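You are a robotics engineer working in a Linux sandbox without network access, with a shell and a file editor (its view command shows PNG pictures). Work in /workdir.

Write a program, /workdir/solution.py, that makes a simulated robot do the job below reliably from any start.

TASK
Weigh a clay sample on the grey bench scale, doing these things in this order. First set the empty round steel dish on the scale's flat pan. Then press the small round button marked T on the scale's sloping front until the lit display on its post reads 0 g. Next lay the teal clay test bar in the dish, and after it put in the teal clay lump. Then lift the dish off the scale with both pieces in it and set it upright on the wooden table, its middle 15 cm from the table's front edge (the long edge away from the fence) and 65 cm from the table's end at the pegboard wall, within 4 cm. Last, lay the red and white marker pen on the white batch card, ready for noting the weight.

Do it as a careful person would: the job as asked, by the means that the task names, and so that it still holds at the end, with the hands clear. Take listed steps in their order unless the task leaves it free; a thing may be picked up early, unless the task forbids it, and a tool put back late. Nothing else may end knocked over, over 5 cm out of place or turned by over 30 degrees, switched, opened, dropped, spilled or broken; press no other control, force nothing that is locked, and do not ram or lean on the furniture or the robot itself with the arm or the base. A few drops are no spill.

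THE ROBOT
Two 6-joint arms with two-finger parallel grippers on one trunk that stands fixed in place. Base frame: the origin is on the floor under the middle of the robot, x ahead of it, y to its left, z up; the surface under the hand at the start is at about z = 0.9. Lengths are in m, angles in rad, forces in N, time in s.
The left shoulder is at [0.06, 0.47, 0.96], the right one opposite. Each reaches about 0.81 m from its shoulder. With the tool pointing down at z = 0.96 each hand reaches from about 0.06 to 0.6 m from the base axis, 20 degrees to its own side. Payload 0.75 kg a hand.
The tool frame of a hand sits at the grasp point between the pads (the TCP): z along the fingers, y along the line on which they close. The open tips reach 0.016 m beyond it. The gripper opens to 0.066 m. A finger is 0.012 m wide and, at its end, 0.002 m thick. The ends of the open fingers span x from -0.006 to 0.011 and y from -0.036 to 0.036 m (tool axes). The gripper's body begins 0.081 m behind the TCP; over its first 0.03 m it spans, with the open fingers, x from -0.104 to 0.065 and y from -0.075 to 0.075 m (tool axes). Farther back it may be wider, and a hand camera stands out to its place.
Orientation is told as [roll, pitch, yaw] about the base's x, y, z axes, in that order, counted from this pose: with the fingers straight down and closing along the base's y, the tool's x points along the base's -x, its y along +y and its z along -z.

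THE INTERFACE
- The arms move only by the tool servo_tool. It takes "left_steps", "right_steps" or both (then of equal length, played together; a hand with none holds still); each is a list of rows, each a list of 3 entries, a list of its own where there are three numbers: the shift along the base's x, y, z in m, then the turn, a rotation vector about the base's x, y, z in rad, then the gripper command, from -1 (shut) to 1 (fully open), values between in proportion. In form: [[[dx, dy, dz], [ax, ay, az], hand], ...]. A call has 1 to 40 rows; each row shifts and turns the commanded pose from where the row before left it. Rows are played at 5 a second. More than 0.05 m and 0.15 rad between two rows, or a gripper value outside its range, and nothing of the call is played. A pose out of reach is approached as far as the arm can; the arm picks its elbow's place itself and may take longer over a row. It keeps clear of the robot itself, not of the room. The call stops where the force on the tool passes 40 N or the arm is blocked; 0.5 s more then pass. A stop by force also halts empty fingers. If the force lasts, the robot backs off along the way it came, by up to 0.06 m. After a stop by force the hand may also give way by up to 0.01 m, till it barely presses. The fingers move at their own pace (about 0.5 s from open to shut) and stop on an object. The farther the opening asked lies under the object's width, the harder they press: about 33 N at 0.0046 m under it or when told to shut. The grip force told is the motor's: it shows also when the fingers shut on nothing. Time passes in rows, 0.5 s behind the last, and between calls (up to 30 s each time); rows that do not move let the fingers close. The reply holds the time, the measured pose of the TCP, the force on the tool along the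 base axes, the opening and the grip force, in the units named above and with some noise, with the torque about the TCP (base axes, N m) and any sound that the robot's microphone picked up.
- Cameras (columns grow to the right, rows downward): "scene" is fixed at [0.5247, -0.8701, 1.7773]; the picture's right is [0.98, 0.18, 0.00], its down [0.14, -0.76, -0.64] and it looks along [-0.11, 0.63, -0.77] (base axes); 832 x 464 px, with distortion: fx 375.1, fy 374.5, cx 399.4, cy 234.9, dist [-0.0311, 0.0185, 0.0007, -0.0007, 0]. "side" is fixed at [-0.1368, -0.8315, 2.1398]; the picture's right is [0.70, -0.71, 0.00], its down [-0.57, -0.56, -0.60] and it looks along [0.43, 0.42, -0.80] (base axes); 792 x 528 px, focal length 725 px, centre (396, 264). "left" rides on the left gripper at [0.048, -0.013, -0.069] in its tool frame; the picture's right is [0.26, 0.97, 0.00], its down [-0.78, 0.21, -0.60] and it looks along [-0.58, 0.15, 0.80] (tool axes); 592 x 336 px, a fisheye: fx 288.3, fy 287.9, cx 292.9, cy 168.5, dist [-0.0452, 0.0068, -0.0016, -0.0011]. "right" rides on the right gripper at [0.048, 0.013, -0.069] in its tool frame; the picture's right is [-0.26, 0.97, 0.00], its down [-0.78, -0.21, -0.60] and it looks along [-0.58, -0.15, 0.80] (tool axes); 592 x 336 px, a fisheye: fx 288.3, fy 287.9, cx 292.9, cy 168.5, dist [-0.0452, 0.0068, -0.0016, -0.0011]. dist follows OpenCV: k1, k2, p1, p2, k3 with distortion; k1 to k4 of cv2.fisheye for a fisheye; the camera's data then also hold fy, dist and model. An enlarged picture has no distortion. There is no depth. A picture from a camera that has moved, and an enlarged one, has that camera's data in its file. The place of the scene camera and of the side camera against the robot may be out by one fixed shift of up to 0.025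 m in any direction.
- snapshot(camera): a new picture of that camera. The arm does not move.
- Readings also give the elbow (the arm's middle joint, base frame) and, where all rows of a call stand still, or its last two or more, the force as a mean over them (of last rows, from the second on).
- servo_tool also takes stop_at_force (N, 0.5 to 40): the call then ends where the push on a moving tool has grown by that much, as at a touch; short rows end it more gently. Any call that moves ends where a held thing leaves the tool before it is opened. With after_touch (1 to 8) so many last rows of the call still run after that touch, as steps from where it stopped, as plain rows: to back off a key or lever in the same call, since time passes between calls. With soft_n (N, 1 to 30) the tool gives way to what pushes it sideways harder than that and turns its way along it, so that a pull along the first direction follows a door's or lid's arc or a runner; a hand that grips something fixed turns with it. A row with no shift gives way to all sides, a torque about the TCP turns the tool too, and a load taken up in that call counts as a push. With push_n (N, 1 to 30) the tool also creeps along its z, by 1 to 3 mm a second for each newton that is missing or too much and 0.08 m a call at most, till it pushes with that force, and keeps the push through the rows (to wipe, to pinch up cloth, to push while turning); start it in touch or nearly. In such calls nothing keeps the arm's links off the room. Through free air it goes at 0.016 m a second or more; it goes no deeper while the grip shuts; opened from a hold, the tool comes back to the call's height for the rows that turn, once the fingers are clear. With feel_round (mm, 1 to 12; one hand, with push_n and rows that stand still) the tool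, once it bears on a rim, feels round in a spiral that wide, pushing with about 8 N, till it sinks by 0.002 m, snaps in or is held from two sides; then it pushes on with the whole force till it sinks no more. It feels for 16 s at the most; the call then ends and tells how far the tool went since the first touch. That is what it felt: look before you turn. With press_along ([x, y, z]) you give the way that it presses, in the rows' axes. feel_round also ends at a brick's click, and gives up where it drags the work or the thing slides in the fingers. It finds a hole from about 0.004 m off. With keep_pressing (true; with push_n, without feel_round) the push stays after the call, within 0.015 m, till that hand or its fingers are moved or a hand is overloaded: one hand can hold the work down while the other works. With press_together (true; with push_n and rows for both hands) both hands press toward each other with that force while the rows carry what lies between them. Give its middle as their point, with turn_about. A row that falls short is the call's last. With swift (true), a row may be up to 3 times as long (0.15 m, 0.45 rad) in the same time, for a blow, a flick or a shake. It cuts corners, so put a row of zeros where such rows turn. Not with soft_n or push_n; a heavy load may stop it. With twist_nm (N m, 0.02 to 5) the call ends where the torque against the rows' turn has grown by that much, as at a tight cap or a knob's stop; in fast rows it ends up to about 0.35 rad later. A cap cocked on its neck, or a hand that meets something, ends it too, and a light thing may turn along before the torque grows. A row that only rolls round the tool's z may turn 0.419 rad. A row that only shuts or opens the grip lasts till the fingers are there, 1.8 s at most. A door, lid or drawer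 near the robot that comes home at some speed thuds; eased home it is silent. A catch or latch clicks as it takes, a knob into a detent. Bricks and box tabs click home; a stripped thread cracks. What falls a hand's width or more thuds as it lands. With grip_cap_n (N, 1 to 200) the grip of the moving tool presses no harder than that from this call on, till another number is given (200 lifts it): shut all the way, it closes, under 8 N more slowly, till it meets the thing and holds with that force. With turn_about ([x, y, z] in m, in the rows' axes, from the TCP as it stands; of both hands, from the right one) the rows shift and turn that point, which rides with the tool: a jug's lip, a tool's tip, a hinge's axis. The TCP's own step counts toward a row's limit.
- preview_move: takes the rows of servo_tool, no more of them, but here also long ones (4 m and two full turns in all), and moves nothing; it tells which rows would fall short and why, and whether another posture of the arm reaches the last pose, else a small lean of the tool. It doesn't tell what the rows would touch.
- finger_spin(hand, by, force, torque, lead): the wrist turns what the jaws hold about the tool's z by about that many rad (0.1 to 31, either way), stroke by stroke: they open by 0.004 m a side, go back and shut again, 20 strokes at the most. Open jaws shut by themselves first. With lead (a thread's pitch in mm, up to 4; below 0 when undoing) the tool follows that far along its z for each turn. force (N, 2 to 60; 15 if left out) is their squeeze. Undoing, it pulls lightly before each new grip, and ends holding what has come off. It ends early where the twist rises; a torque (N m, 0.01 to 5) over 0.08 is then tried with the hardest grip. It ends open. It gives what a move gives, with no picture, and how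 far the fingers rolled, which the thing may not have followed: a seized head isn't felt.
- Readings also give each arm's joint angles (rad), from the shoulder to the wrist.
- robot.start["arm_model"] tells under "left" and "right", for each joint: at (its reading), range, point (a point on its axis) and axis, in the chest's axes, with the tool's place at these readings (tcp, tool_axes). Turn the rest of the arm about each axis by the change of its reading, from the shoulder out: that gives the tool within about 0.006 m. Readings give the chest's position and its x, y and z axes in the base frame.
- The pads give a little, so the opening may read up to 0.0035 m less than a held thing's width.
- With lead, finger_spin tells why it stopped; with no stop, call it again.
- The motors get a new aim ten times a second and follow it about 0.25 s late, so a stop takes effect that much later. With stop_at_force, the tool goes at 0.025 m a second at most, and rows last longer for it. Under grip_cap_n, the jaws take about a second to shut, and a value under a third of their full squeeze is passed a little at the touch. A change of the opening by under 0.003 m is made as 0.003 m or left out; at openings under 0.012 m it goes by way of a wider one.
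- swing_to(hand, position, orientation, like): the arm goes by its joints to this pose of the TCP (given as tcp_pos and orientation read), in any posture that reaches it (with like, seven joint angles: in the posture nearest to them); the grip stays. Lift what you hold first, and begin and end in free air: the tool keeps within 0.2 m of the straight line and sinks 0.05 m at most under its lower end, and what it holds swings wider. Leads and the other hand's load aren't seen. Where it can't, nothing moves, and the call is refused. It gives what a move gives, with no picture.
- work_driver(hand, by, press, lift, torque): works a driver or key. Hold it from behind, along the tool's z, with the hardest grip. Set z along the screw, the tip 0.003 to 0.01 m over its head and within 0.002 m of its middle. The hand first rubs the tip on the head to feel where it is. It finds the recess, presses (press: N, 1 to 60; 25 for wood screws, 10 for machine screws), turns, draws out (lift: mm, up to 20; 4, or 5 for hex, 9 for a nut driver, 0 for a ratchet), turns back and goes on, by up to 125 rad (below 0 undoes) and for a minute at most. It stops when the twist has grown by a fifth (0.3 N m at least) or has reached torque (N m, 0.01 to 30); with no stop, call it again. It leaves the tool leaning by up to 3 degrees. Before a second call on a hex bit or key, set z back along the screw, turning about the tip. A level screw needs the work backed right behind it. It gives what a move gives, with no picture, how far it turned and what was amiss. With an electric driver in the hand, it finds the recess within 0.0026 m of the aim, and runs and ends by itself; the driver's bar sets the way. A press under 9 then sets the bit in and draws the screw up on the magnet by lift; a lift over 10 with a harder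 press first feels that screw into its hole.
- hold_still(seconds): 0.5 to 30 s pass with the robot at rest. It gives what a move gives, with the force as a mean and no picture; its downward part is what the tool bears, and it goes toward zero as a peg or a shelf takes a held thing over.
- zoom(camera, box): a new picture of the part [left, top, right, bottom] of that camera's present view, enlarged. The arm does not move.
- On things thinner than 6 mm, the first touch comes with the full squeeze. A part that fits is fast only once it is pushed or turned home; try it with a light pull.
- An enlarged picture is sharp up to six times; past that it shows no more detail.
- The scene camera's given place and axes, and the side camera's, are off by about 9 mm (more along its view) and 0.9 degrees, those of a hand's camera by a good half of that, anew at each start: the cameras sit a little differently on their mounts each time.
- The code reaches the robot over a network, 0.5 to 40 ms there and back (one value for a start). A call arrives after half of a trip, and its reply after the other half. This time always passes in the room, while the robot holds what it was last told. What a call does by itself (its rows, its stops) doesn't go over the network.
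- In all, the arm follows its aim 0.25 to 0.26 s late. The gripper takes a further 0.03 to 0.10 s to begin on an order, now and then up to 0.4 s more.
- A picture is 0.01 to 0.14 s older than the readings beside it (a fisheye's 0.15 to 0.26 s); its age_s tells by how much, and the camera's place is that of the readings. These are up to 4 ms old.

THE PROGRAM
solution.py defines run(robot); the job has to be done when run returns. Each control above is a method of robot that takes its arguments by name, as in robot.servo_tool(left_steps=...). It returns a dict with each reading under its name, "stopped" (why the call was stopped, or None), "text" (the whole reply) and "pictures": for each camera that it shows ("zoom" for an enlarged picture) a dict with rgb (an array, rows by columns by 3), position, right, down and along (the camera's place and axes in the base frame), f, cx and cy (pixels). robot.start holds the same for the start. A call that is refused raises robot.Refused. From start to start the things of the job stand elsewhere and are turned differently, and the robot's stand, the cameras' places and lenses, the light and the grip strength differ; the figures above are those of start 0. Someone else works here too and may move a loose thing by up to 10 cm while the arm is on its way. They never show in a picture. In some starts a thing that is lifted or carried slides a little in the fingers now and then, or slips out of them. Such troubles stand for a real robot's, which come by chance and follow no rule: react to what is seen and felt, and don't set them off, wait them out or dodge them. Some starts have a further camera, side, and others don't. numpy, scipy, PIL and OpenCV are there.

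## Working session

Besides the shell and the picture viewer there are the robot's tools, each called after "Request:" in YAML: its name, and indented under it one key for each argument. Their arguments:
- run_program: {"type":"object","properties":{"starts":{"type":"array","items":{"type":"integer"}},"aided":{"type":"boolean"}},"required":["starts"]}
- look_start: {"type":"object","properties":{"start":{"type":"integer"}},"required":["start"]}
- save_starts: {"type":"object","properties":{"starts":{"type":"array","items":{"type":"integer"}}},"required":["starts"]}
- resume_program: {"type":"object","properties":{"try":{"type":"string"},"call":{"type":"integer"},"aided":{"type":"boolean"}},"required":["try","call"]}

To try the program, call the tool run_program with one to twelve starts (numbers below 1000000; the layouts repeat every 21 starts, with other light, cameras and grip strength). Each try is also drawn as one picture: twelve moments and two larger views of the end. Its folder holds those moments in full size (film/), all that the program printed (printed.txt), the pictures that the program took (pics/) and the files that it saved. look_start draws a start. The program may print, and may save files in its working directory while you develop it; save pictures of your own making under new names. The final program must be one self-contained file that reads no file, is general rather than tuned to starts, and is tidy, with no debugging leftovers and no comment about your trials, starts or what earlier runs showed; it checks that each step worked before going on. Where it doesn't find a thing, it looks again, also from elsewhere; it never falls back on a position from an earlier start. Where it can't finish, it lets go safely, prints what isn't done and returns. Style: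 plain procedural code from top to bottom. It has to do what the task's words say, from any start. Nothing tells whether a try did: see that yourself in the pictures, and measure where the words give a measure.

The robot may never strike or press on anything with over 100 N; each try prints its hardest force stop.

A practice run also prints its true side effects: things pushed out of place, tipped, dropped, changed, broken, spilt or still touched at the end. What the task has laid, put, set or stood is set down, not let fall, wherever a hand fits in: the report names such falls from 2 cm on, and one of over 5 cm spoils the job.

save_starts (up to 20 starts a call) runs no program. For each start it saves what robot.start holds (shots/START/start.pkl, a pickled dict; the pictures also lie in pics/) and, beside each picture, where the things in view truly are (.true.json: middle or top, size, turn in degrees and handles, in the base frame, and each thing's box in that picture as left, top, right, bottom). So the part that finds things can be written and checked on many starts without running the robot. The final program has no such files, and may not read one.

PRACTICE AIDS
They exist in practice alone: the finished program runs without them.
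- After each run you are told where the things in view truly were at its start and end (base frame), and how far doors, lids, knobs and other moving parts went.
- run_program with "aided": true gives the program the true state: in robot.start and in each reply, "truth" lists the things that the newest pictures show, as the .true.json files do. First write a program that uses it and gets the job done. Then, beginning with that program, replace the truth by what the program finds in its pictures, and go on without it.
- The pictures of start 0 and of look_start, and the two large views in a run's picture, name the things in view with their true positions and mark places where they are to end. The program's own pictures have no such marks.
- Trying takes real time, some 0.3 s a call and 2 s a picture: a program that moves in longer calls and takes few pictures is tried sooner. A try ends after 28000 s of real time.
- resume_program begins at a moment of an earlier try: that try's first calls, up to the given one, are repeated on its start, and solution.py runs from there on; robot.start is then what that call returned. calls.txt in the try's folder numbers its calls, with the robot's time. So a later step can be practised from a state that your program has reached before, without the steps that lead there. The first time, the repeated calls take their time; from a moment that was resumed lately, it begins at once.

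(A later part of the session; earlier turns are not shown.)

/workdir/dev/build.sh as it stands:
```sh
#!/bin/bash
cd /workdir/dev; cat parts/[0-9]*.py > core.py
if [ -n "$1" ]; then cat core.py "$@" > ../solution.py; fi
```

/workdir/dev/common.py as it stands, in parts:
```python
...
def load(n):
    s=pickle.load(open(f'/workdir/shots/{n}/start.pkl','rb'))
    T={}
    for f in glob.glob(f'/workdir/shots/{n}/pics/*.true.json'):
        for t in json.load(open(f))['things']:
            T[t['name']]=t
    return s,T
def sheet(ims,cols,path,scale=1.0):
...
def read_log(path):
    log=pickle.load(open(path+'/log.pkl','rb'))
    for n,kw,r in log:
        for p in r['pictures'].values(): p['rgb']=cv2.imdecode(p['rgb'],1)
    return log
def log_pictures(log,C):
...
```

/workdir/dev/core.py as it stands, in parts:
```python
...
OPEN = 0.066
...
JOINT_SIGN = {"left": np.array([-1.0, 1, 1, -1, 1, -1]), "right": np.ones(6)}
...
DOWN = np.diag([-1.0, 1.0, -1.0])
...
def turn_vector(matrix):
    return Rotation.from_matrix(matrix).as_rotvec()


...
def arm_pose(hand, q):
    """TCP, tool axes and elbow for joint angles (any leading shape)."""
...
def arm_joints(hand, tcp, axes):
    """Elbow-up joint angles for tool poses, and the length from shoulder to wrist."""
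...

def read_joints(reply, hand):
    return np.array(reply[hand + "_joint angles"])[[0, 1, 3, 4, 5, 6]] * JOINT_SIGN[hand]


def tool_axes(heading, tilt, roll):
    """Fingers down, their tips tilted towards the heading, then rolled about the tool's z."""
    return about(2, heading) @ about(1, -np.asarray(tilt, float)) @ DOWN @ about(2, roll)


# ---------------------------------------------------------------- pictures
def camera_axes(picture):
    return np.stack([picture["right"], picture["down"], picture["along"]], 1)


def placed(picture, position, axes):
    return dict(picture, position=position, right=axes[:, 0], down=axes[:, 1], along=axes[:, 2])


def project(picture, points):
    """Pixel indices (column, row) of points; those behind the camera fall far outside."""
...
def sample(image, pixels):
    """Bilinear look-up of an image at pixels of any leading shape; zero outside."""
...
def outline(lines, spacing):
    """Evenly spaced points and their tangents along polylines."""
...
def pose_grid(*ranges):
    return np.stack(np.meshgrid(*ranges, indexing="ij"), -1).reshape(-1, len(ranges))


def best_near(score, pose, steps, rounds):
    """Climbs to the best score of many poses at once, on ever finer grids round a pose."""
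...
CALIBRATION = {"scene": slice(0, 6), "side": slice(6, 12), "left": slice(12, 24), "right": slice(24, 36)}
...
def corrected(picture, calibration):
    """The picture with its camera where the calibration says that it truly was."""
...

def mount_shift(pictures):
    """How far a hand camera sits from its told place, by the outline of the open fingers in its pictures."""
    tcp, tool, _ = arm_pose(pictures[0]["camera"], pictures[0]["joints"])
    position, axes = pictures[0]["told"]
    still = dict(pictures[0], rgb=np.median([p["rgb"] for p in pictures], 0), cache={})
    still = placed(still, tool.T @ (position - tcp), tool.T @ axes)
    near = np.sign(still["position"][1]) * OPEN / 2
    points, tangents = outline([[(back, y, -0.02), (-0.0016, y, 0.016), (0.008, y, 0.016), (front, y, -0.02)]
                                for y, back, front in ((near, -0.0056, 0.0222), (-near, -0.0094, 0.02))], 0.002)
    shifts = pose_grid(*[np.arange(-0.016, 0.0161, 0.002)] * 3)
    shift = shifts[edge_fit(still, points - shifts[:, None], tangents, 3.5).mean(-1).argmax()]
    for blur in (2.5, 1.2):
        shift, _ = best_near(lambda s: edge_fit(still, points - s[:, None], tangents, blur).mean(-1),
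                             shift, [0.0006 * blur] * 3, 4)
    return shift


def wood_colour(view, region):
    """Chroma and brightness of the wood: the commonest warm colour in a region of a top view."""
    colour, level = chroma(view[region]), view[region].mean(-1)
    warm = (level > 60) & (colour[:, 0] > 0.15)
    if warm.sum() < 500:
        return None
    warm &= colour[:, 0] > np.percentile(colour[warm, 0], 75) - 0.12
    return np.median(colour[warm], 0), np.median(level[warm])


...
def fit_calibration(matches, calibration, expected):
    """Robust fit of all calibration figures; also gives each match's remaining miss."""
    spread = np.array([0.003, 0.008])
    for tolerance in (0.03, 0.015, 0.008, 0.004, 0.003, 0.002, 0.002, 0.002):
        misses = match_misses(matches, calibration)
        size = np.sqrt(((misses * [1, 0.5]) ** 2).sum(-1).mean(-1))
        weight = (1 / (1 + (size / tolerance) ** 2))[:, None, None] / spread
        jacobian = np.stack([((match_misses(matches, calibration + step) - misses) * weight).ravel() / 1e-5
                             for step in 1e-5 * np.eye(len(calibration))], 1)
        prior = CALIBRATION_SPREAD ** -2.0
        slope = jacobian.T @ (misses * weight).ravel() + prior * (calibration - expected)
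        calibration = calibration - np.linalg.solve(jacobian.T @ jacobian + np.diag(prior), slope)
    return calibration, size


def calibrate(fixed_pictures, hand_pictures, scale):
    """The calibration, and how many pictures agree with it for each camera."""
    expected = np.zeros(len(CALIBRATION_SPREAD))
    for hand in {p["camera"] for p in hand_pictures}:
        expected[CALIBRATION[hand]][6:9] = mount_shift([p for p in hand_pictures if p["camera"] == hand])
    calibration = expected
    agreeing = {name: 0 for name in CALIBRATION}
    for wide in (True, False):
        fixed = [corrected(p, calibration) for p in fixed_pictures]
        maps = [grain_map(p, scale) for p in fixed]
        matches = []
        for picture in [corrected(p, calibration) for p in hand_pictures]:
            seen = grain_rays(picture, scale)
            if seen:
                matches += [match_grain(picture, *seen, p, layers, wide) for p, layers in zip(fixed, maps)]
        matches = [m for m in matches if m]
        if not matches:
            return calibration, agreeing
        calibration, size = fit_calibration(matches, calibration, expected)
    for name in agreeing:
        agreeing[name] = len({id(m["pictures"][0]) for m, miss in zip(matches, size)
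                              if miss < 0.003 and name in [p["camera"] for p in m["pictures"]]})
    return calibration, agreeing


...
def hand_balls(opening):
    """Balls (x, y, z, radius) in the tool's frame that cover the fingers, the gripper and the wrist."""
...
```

View /workdir/view/a.png

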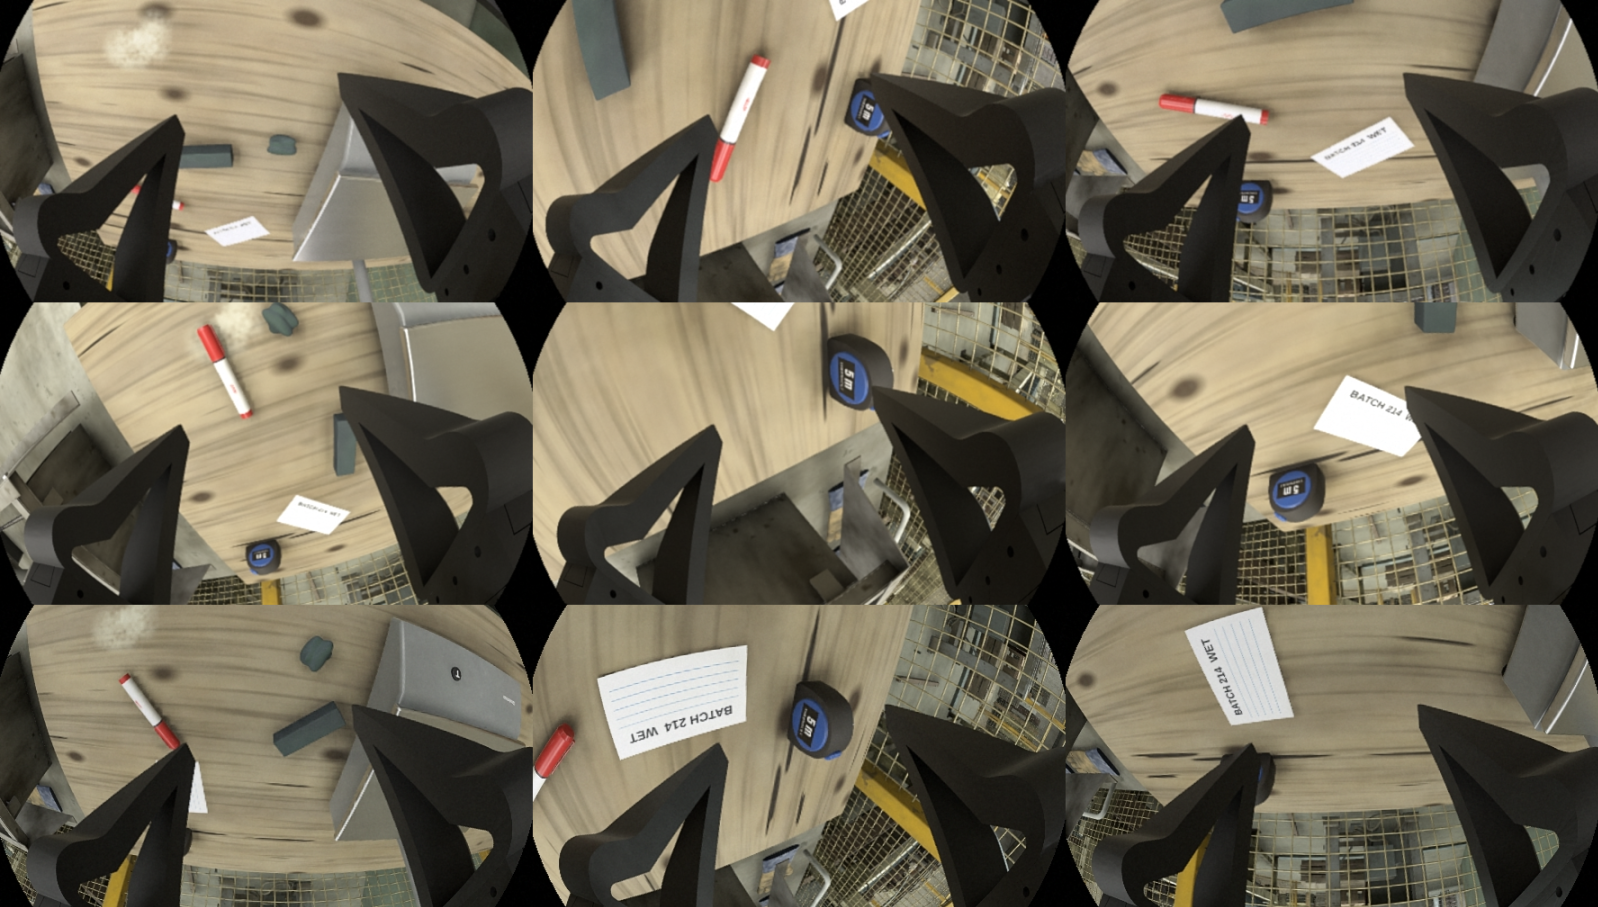

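```bash
cd /workdir/dev; cat > t24.py <<'E'
from common import *
import core as C
ims=[]
def draw(p,cal,h='right'):
    p=C.corrected(p,cal); tcp,ax,el=C.arm_pose(h,p['arms'][h]+cal[C.CALIBRATION[h]][:6]); B=C.hand_balls(p['widths'][h]); X=tcp+B[:,:3]@ax.T
    m=np.zeros(p['rgb'].shape[:2],np.uint8)
    for u,x,r in zip(C.project(p,X),X,B[:,3]):
        d=np.linalg.norm(x-p['position'])
        if u[0]>-999 and d>r+0.012: cv2.circle(m,tuple(int(v) for v in u),int(p['f']*r/d+.5),1,-1)
    im=(255*(p['rgb']/255.)**0.6).astype(np.uint8); im[cv2.morphologyEx(m,cv2.MORPH_GRADIENT,np.ones((2,2)))>0]=(255,0,0)
    return im
for n in (1,3,22):
    path=f'/workdir/runs/005_start{n}'; log=read_log(path); P=log_pictures(log,C); cal=pickle.load(open(path+'/cal.pkl','rb'))
    Z=[p for p in P if p['kind']=='zoom'][6:10]
    ims+=[cv2.resize(draw(p,cal)[:,130:660],(480,480*len(p['rgb'])//530)) for p in Z]
sheet(ims,4,'/workdir/view/a.png')
cv2.imwrite('/workdir/view/b.png',draw([p for p in P if p['camera']=='right'][2],cal)[...,::-1])
E
python3 t24.py
```

```text
(no output)
```

View /workdir/view/a.png

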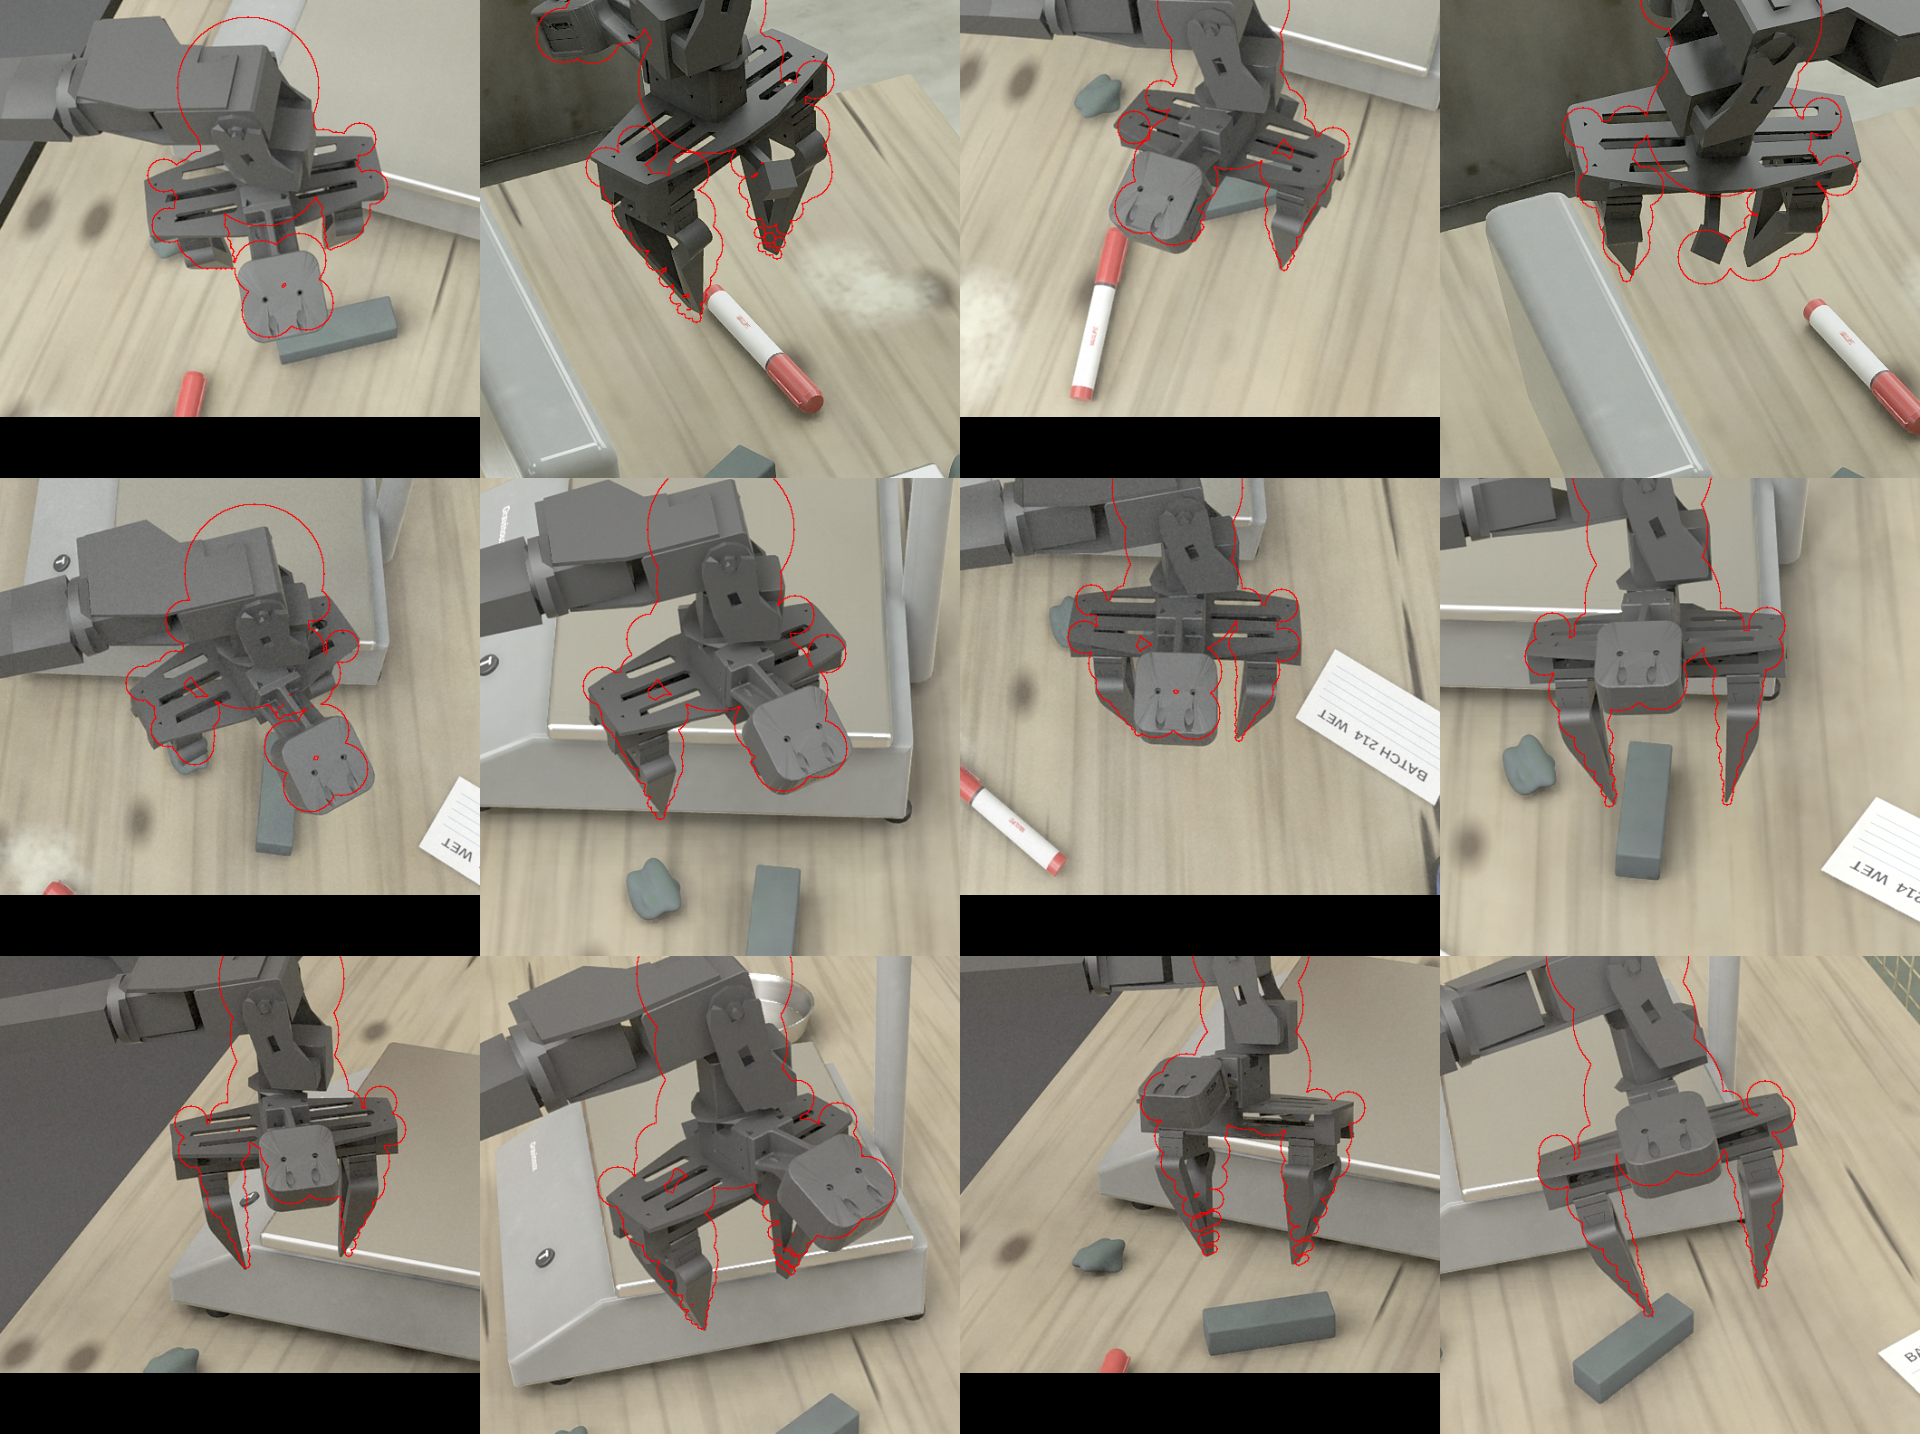

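View /workdir/view/b.png

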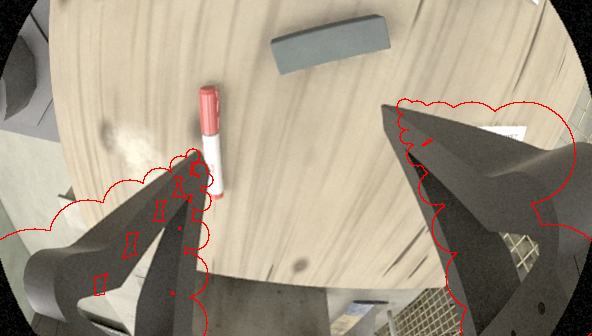

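```bash
cd /workdir/dev; cat > t25.py <<'E'
from common import *
import core as C
np.set_printoptions(precision=1)
for path in ('/workdir/runs/005_start22','/workdir/runs/006_start11'):
    log=read_log(path); P=log_pictures(log,C); cal=pickle.load(open(path+'/cal.pkl','rb'))
    H=[p for p in P if p['camera']=='right']; R0=None
    print(cal[30:33]*1000,np.degrees(cal[33:]))
    for p in H:
        tcp,ax,_=C.arm_pose('right',p['joints']); R=ax.T@C.camera_axes(p)
        if R0 is None: R0=R
        print(p['call'],ax.T@(p['position']-tcp)*1000,np.degrees(C.turn_vector(R@R0.T)),'age %.2f'%p['age_s'],'shift',C.mount_shift([p])*1000, list(log[p['call']][2].keys()) if p is H[1] else '')
E
python3 t25.py
```

```text
[ 1.7 -0.7  5.2] [-0.3  0.2  0.1]
0 [ 49.1  11.6 -69.3] [-0.  0.  0.] age 0.18 shift [ 2.3  2.1 -0.3] 
23 [ 48.9  12.6 -69.1] [-0.1 -0.  -0.1] age 0.19 shift [ 2.5  1.  -0.8] ['stopped', 'taken', 'truth', 'pictures']
25 [ 48.2  11.5 -69.3] [-0.1 -0.   0. ] age 0.19 shift [ 3.4  2.1 -0.8] 
29 [ 46.9  11.8 -69.4] [-0.2 -0.1  0.1] age 0.17 shift [ 2.5 -0.4  5.5] 
35 [ 48.7  13.7 -70.2] [-0. -0.  0.] age 0.18 shift [2.8 0.  0. ] 
37 [ 49.   13.7 -69.6] [-0.   0.1 -0. ] age 0.18 shift [ 2.5 -0.2 -0.5] 
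[-0.3 -2.1  4. ] [ 0.3 -0.2  0. ]
0 [ 48.1  11.  -69.4] [ 0. -0.  0.] age 0.23 shift [-0.4 -0.2  6.1] 
29 [ 48.2  11.8 -69. ] [ 0.1  0.  -0.1] age 0.26 shift [-0.5 -1.   5.6] ['stopped', 'taken', 'truth', 'pictures']
31 [ 46.4  12.1 -69.2] [0.  0.2 0. ] age 0.25 shift [ 1.  -1.1  6.1] 
33 [ 47.   12.4 -70.2] [-0.1  0.2  0. ] age 0.25 shift [ 0.4 -1.6  6.9] 
35 [ 48.3  12.7 -69.8] [ 0.2 -0.1 -0.1] age 0.25 shift [-0.6 -1.7  6.8] 
37 [ 48.4  11.8 -69.6] [ 0.1 -0.  -0. ] age 0.26 shift [-0.7 -0.8  6.3] 
39 [ 49.1  12.2 -69.7] [ 0.2 -0.  -0. ] age 0.26 shift [-1.5 -1.   6.9] 
41 [ 48.9  12.8 -69.3] [ 0.3  0.  -0.1] age 0.25 shift [-1.2 -1.6  6. ] 
43 [ 47.   11.8 -68.9] [0.  0.1 0.1] age 0.26 shift [ 0.5 -0.8  5.6] 
```

```bash
cd /workdir/dev; python3 - <<'E'
s=open('parts/10_kin.py').read()
a=s.index('def read_joints'); b=s.index('def tool_axes')
s=s[:a]+'''def read_joints(reply, hand):
    """The motors' angles, by way of the tool's reading, which is steadier than their own."""
    told = np.array(reply[hand + "_joint angles"])[[0, 1, 3, 4, 5, 6]] * JOINT_SIGN[hand]
    axes = Rotation.from_euler("xyz", reply[hand + "_orientation"]).as_matrix() @ DOWN
    q, _ = arm_joints(hand, np.array(reply[hand + "_tcp_pos"]), axes)
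    return q if np.abs(q - told).max() < 0.05 else told


'''+s[b:]
open('parts/10_kin.py','w').write(s)
s=open('parts/30_cal.py').read()
a=s.index('def mount_shift'); b=s.index('def wood_colour')
s=s[:a]+'''def mount_shift(pictures):
    """How far a hand camera sits from its told place, by the outline of the open fingers in its pictures."""
    tcp, tool, _ = arm_pose(pictures[0]["camera"], pictures[0]["joints"])
    position, axes = pictures[0]["told"]
    camera = placed(pictures[0], tool.T @ (position - tcp), tool.T @ axes)
    level = np.log(np.median([p["rgb"].mean(-1) for p in pictures], 0) + 20).astype(np.float32)
    near = np.sign(camera["position"][1]) * OPEN / 2
    points, tangents = outline([[(back, y, -0.02), (-0.0011, y, 0.016), (0.0085, y, 0.016), (front, y, -0.02)]
                                for y, back, front in ((near, -0.0051, 0.0227), (-near, -0.0089, 0.0205))], 0.002)
    outward = np.cross(tangents, [0, 1, 0])

    def contrast(shifts, gap):
        outside, inside = [sample(level, project(camera, points + side * gap * outward - shifts[:, None]))
                           for side in (1, -1)]
        return np.tanh(outside - inside).mean(-1)

    shifts = pose_grid(*[np.arange(-0.016, 0.0161, 0.002)] * 3)
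    shift = shifts[contrast(shifts, 0.003).argmax()]
    for gap in (0.002, 0.0012, 0.0006):
        shift, _ = best_near(lambda s: contrast(s, gap), shift, [gap] * 3, 4)
    return shift


'''+s[b:]
s=s.replace("(0.03, 0.015, 0.008, 0.004, 0.003, 0.002, 0.002, 0.002)","(0.03, 0.015, 0.008, 0.005, 0.004, 0.004)").replace("if miss < 0.003 and","if miss < 0.006 and")
open('parts/30_cal.py','w').write(s)
E
./build.sh; python3 t25.py | cut -c1-110; cat > t26.py <<'E'
from common import *
import core as C
S=[]
for n in range(40):
    s,T=load(n)
    for h in C.SHOULDER:
        p=s['pictures'][h]; q=C.read_joints(s,h); assert np.abs(q-np.array(s[h+'_joint angles'])[[0,1,3,4,5,6]]*C.JOINT_SIGN[h]).max()>0
        p=dict(p,camera=h,joints=q,told=(p['position'],C.camera_axes(p))); S.append(C.mount_shift([p])*1000)
S=np.array(S).reshape(40,2,3); print(S.mean(0),S.std(0),np.abs(S).max(0))
E
python3 t26.py
```

```text
[ 1.7 -0.7  5.2] [-0.3  0.2  0.1]
0 [ 48.3  12.1 -69.2] [ 0. -0.  0.] age 0.18 shift [ 3.9  1.7 -1.5] 
23 [ 48.5  12.2 -68.8] [-0.   0.1 -0. ] age 0.19 shift [ 3.6  1.5 -1.7] ['stopped', 'taken', 'truth', 'picture
25 [ 47.9  11.9 -68.9] [-0.  -0.1  0. ] age 0.19 shift [ 4.2  1.8 -0.8] 
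29 [ 47.2  11.9 -68.7] [-0.1  0.   0. ] age 0.17 shift [ 2.6 -0.9  5.1] 
35 [ 48.8  13.2 -69.4] [-0.   0.1 -0. ] age 0.18 shift [ 3.3  0.3 -1. ] 
37 [ 48.7  13.2 -69.1] [-0.1  0.1  0.1] age 0.18 shift [ 3.4  0.5 -1.7] 
[-0.3 -2.1  4. ] [ 0.3 -0.2  0. ]
0 [ 47.5  11.2 -68.9] [ 0. -0.  0.] age 0.23 shift [ 0.7 -0.5  5.5] 
29 [ 47.7  11.4 -68.7] [ 0.1 -0.   0. ] age 0.26 shift [ 0.4 -0.5  5.4] ['stopped', 'taken', 'truth', 'picture
31 [ 46.4  12.7 -69. ] [ 0.1  0.2 -0. ] age 0.25 shift [ 1.5 -1.9  5.6] 
33 [ 46.6  11.9 -69.1] [0.  0.1 0. ] age 0.25 shift [-1.4 -3.7 10.5] 
35 [ 48.8  12.  -69.7] [ 0.2 -0.  -0. ] age 0.25 shift [-0.5 -1.1  6.2] 
37 [ 48.4  11.3 -69. ] [ 0.  -0.1  0.1] age 0.26 shift [-0.1 -0.3  5.2] 
39 [ 48.9  12.3 -69. ] [ 0.2 -0.1  0.1] age 0.26 shift [-0.7 -1.2  5.5] 
41 [ 49.3  12.5 -69. ] [ 0.2 -0.1  0. ] age 0.25 shift [-1.1 -1.6  5.6] 
43 [ 47.4  12.5 -68.2] [0.1 0.  0. ] age 0.26 shift [ 0.8 -1.7  4.8] 
[[ 0.119  0.705 -0.063]
 [ 0.43   0.126 -0.859]] [[4.419 3.362 5.067]
 [4.769 3.223 5.139]] [[ 9.43   9.323 10.92 ]
 [13.611  6.514 14.917]]
```

```bash
cd /workdir/dev; cat > t27.py <<'E'
from common import *
import core as C
ims=[]
for path,calls in (('/workdir/runs/005_start22',(25,29)),('/workdir/runs/006_start11',(31,33))):
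    log=read_log(path); P=log_pictures(log,C)
    H=[p for p in P if p['camera']=='right']; print([p['widths']['right'] for p in H],C.mount_shift(H[1:])*1000)
    for p in H:
        if p['call'] in calls:
            im=p['rgb'].copy(); im[::20,::20]=(255,0,0); ims.append(cv2.resize(im[60:260,130:480],None,fx=2,fy=2))
sheet(ims,2,'/workdir/view/a.png')
E
python3 t27.py
```

```text
[0.066, 0.066, 0.066, 0.066, 0.066, 0.066] [ 3.664  1.438 -2.026]
[0.066, 0.066, 0.066, 0.066, 0.066, 0.066, 0.066, 0.066, 0.066] [ 0.442 -0.461  5.227]
```

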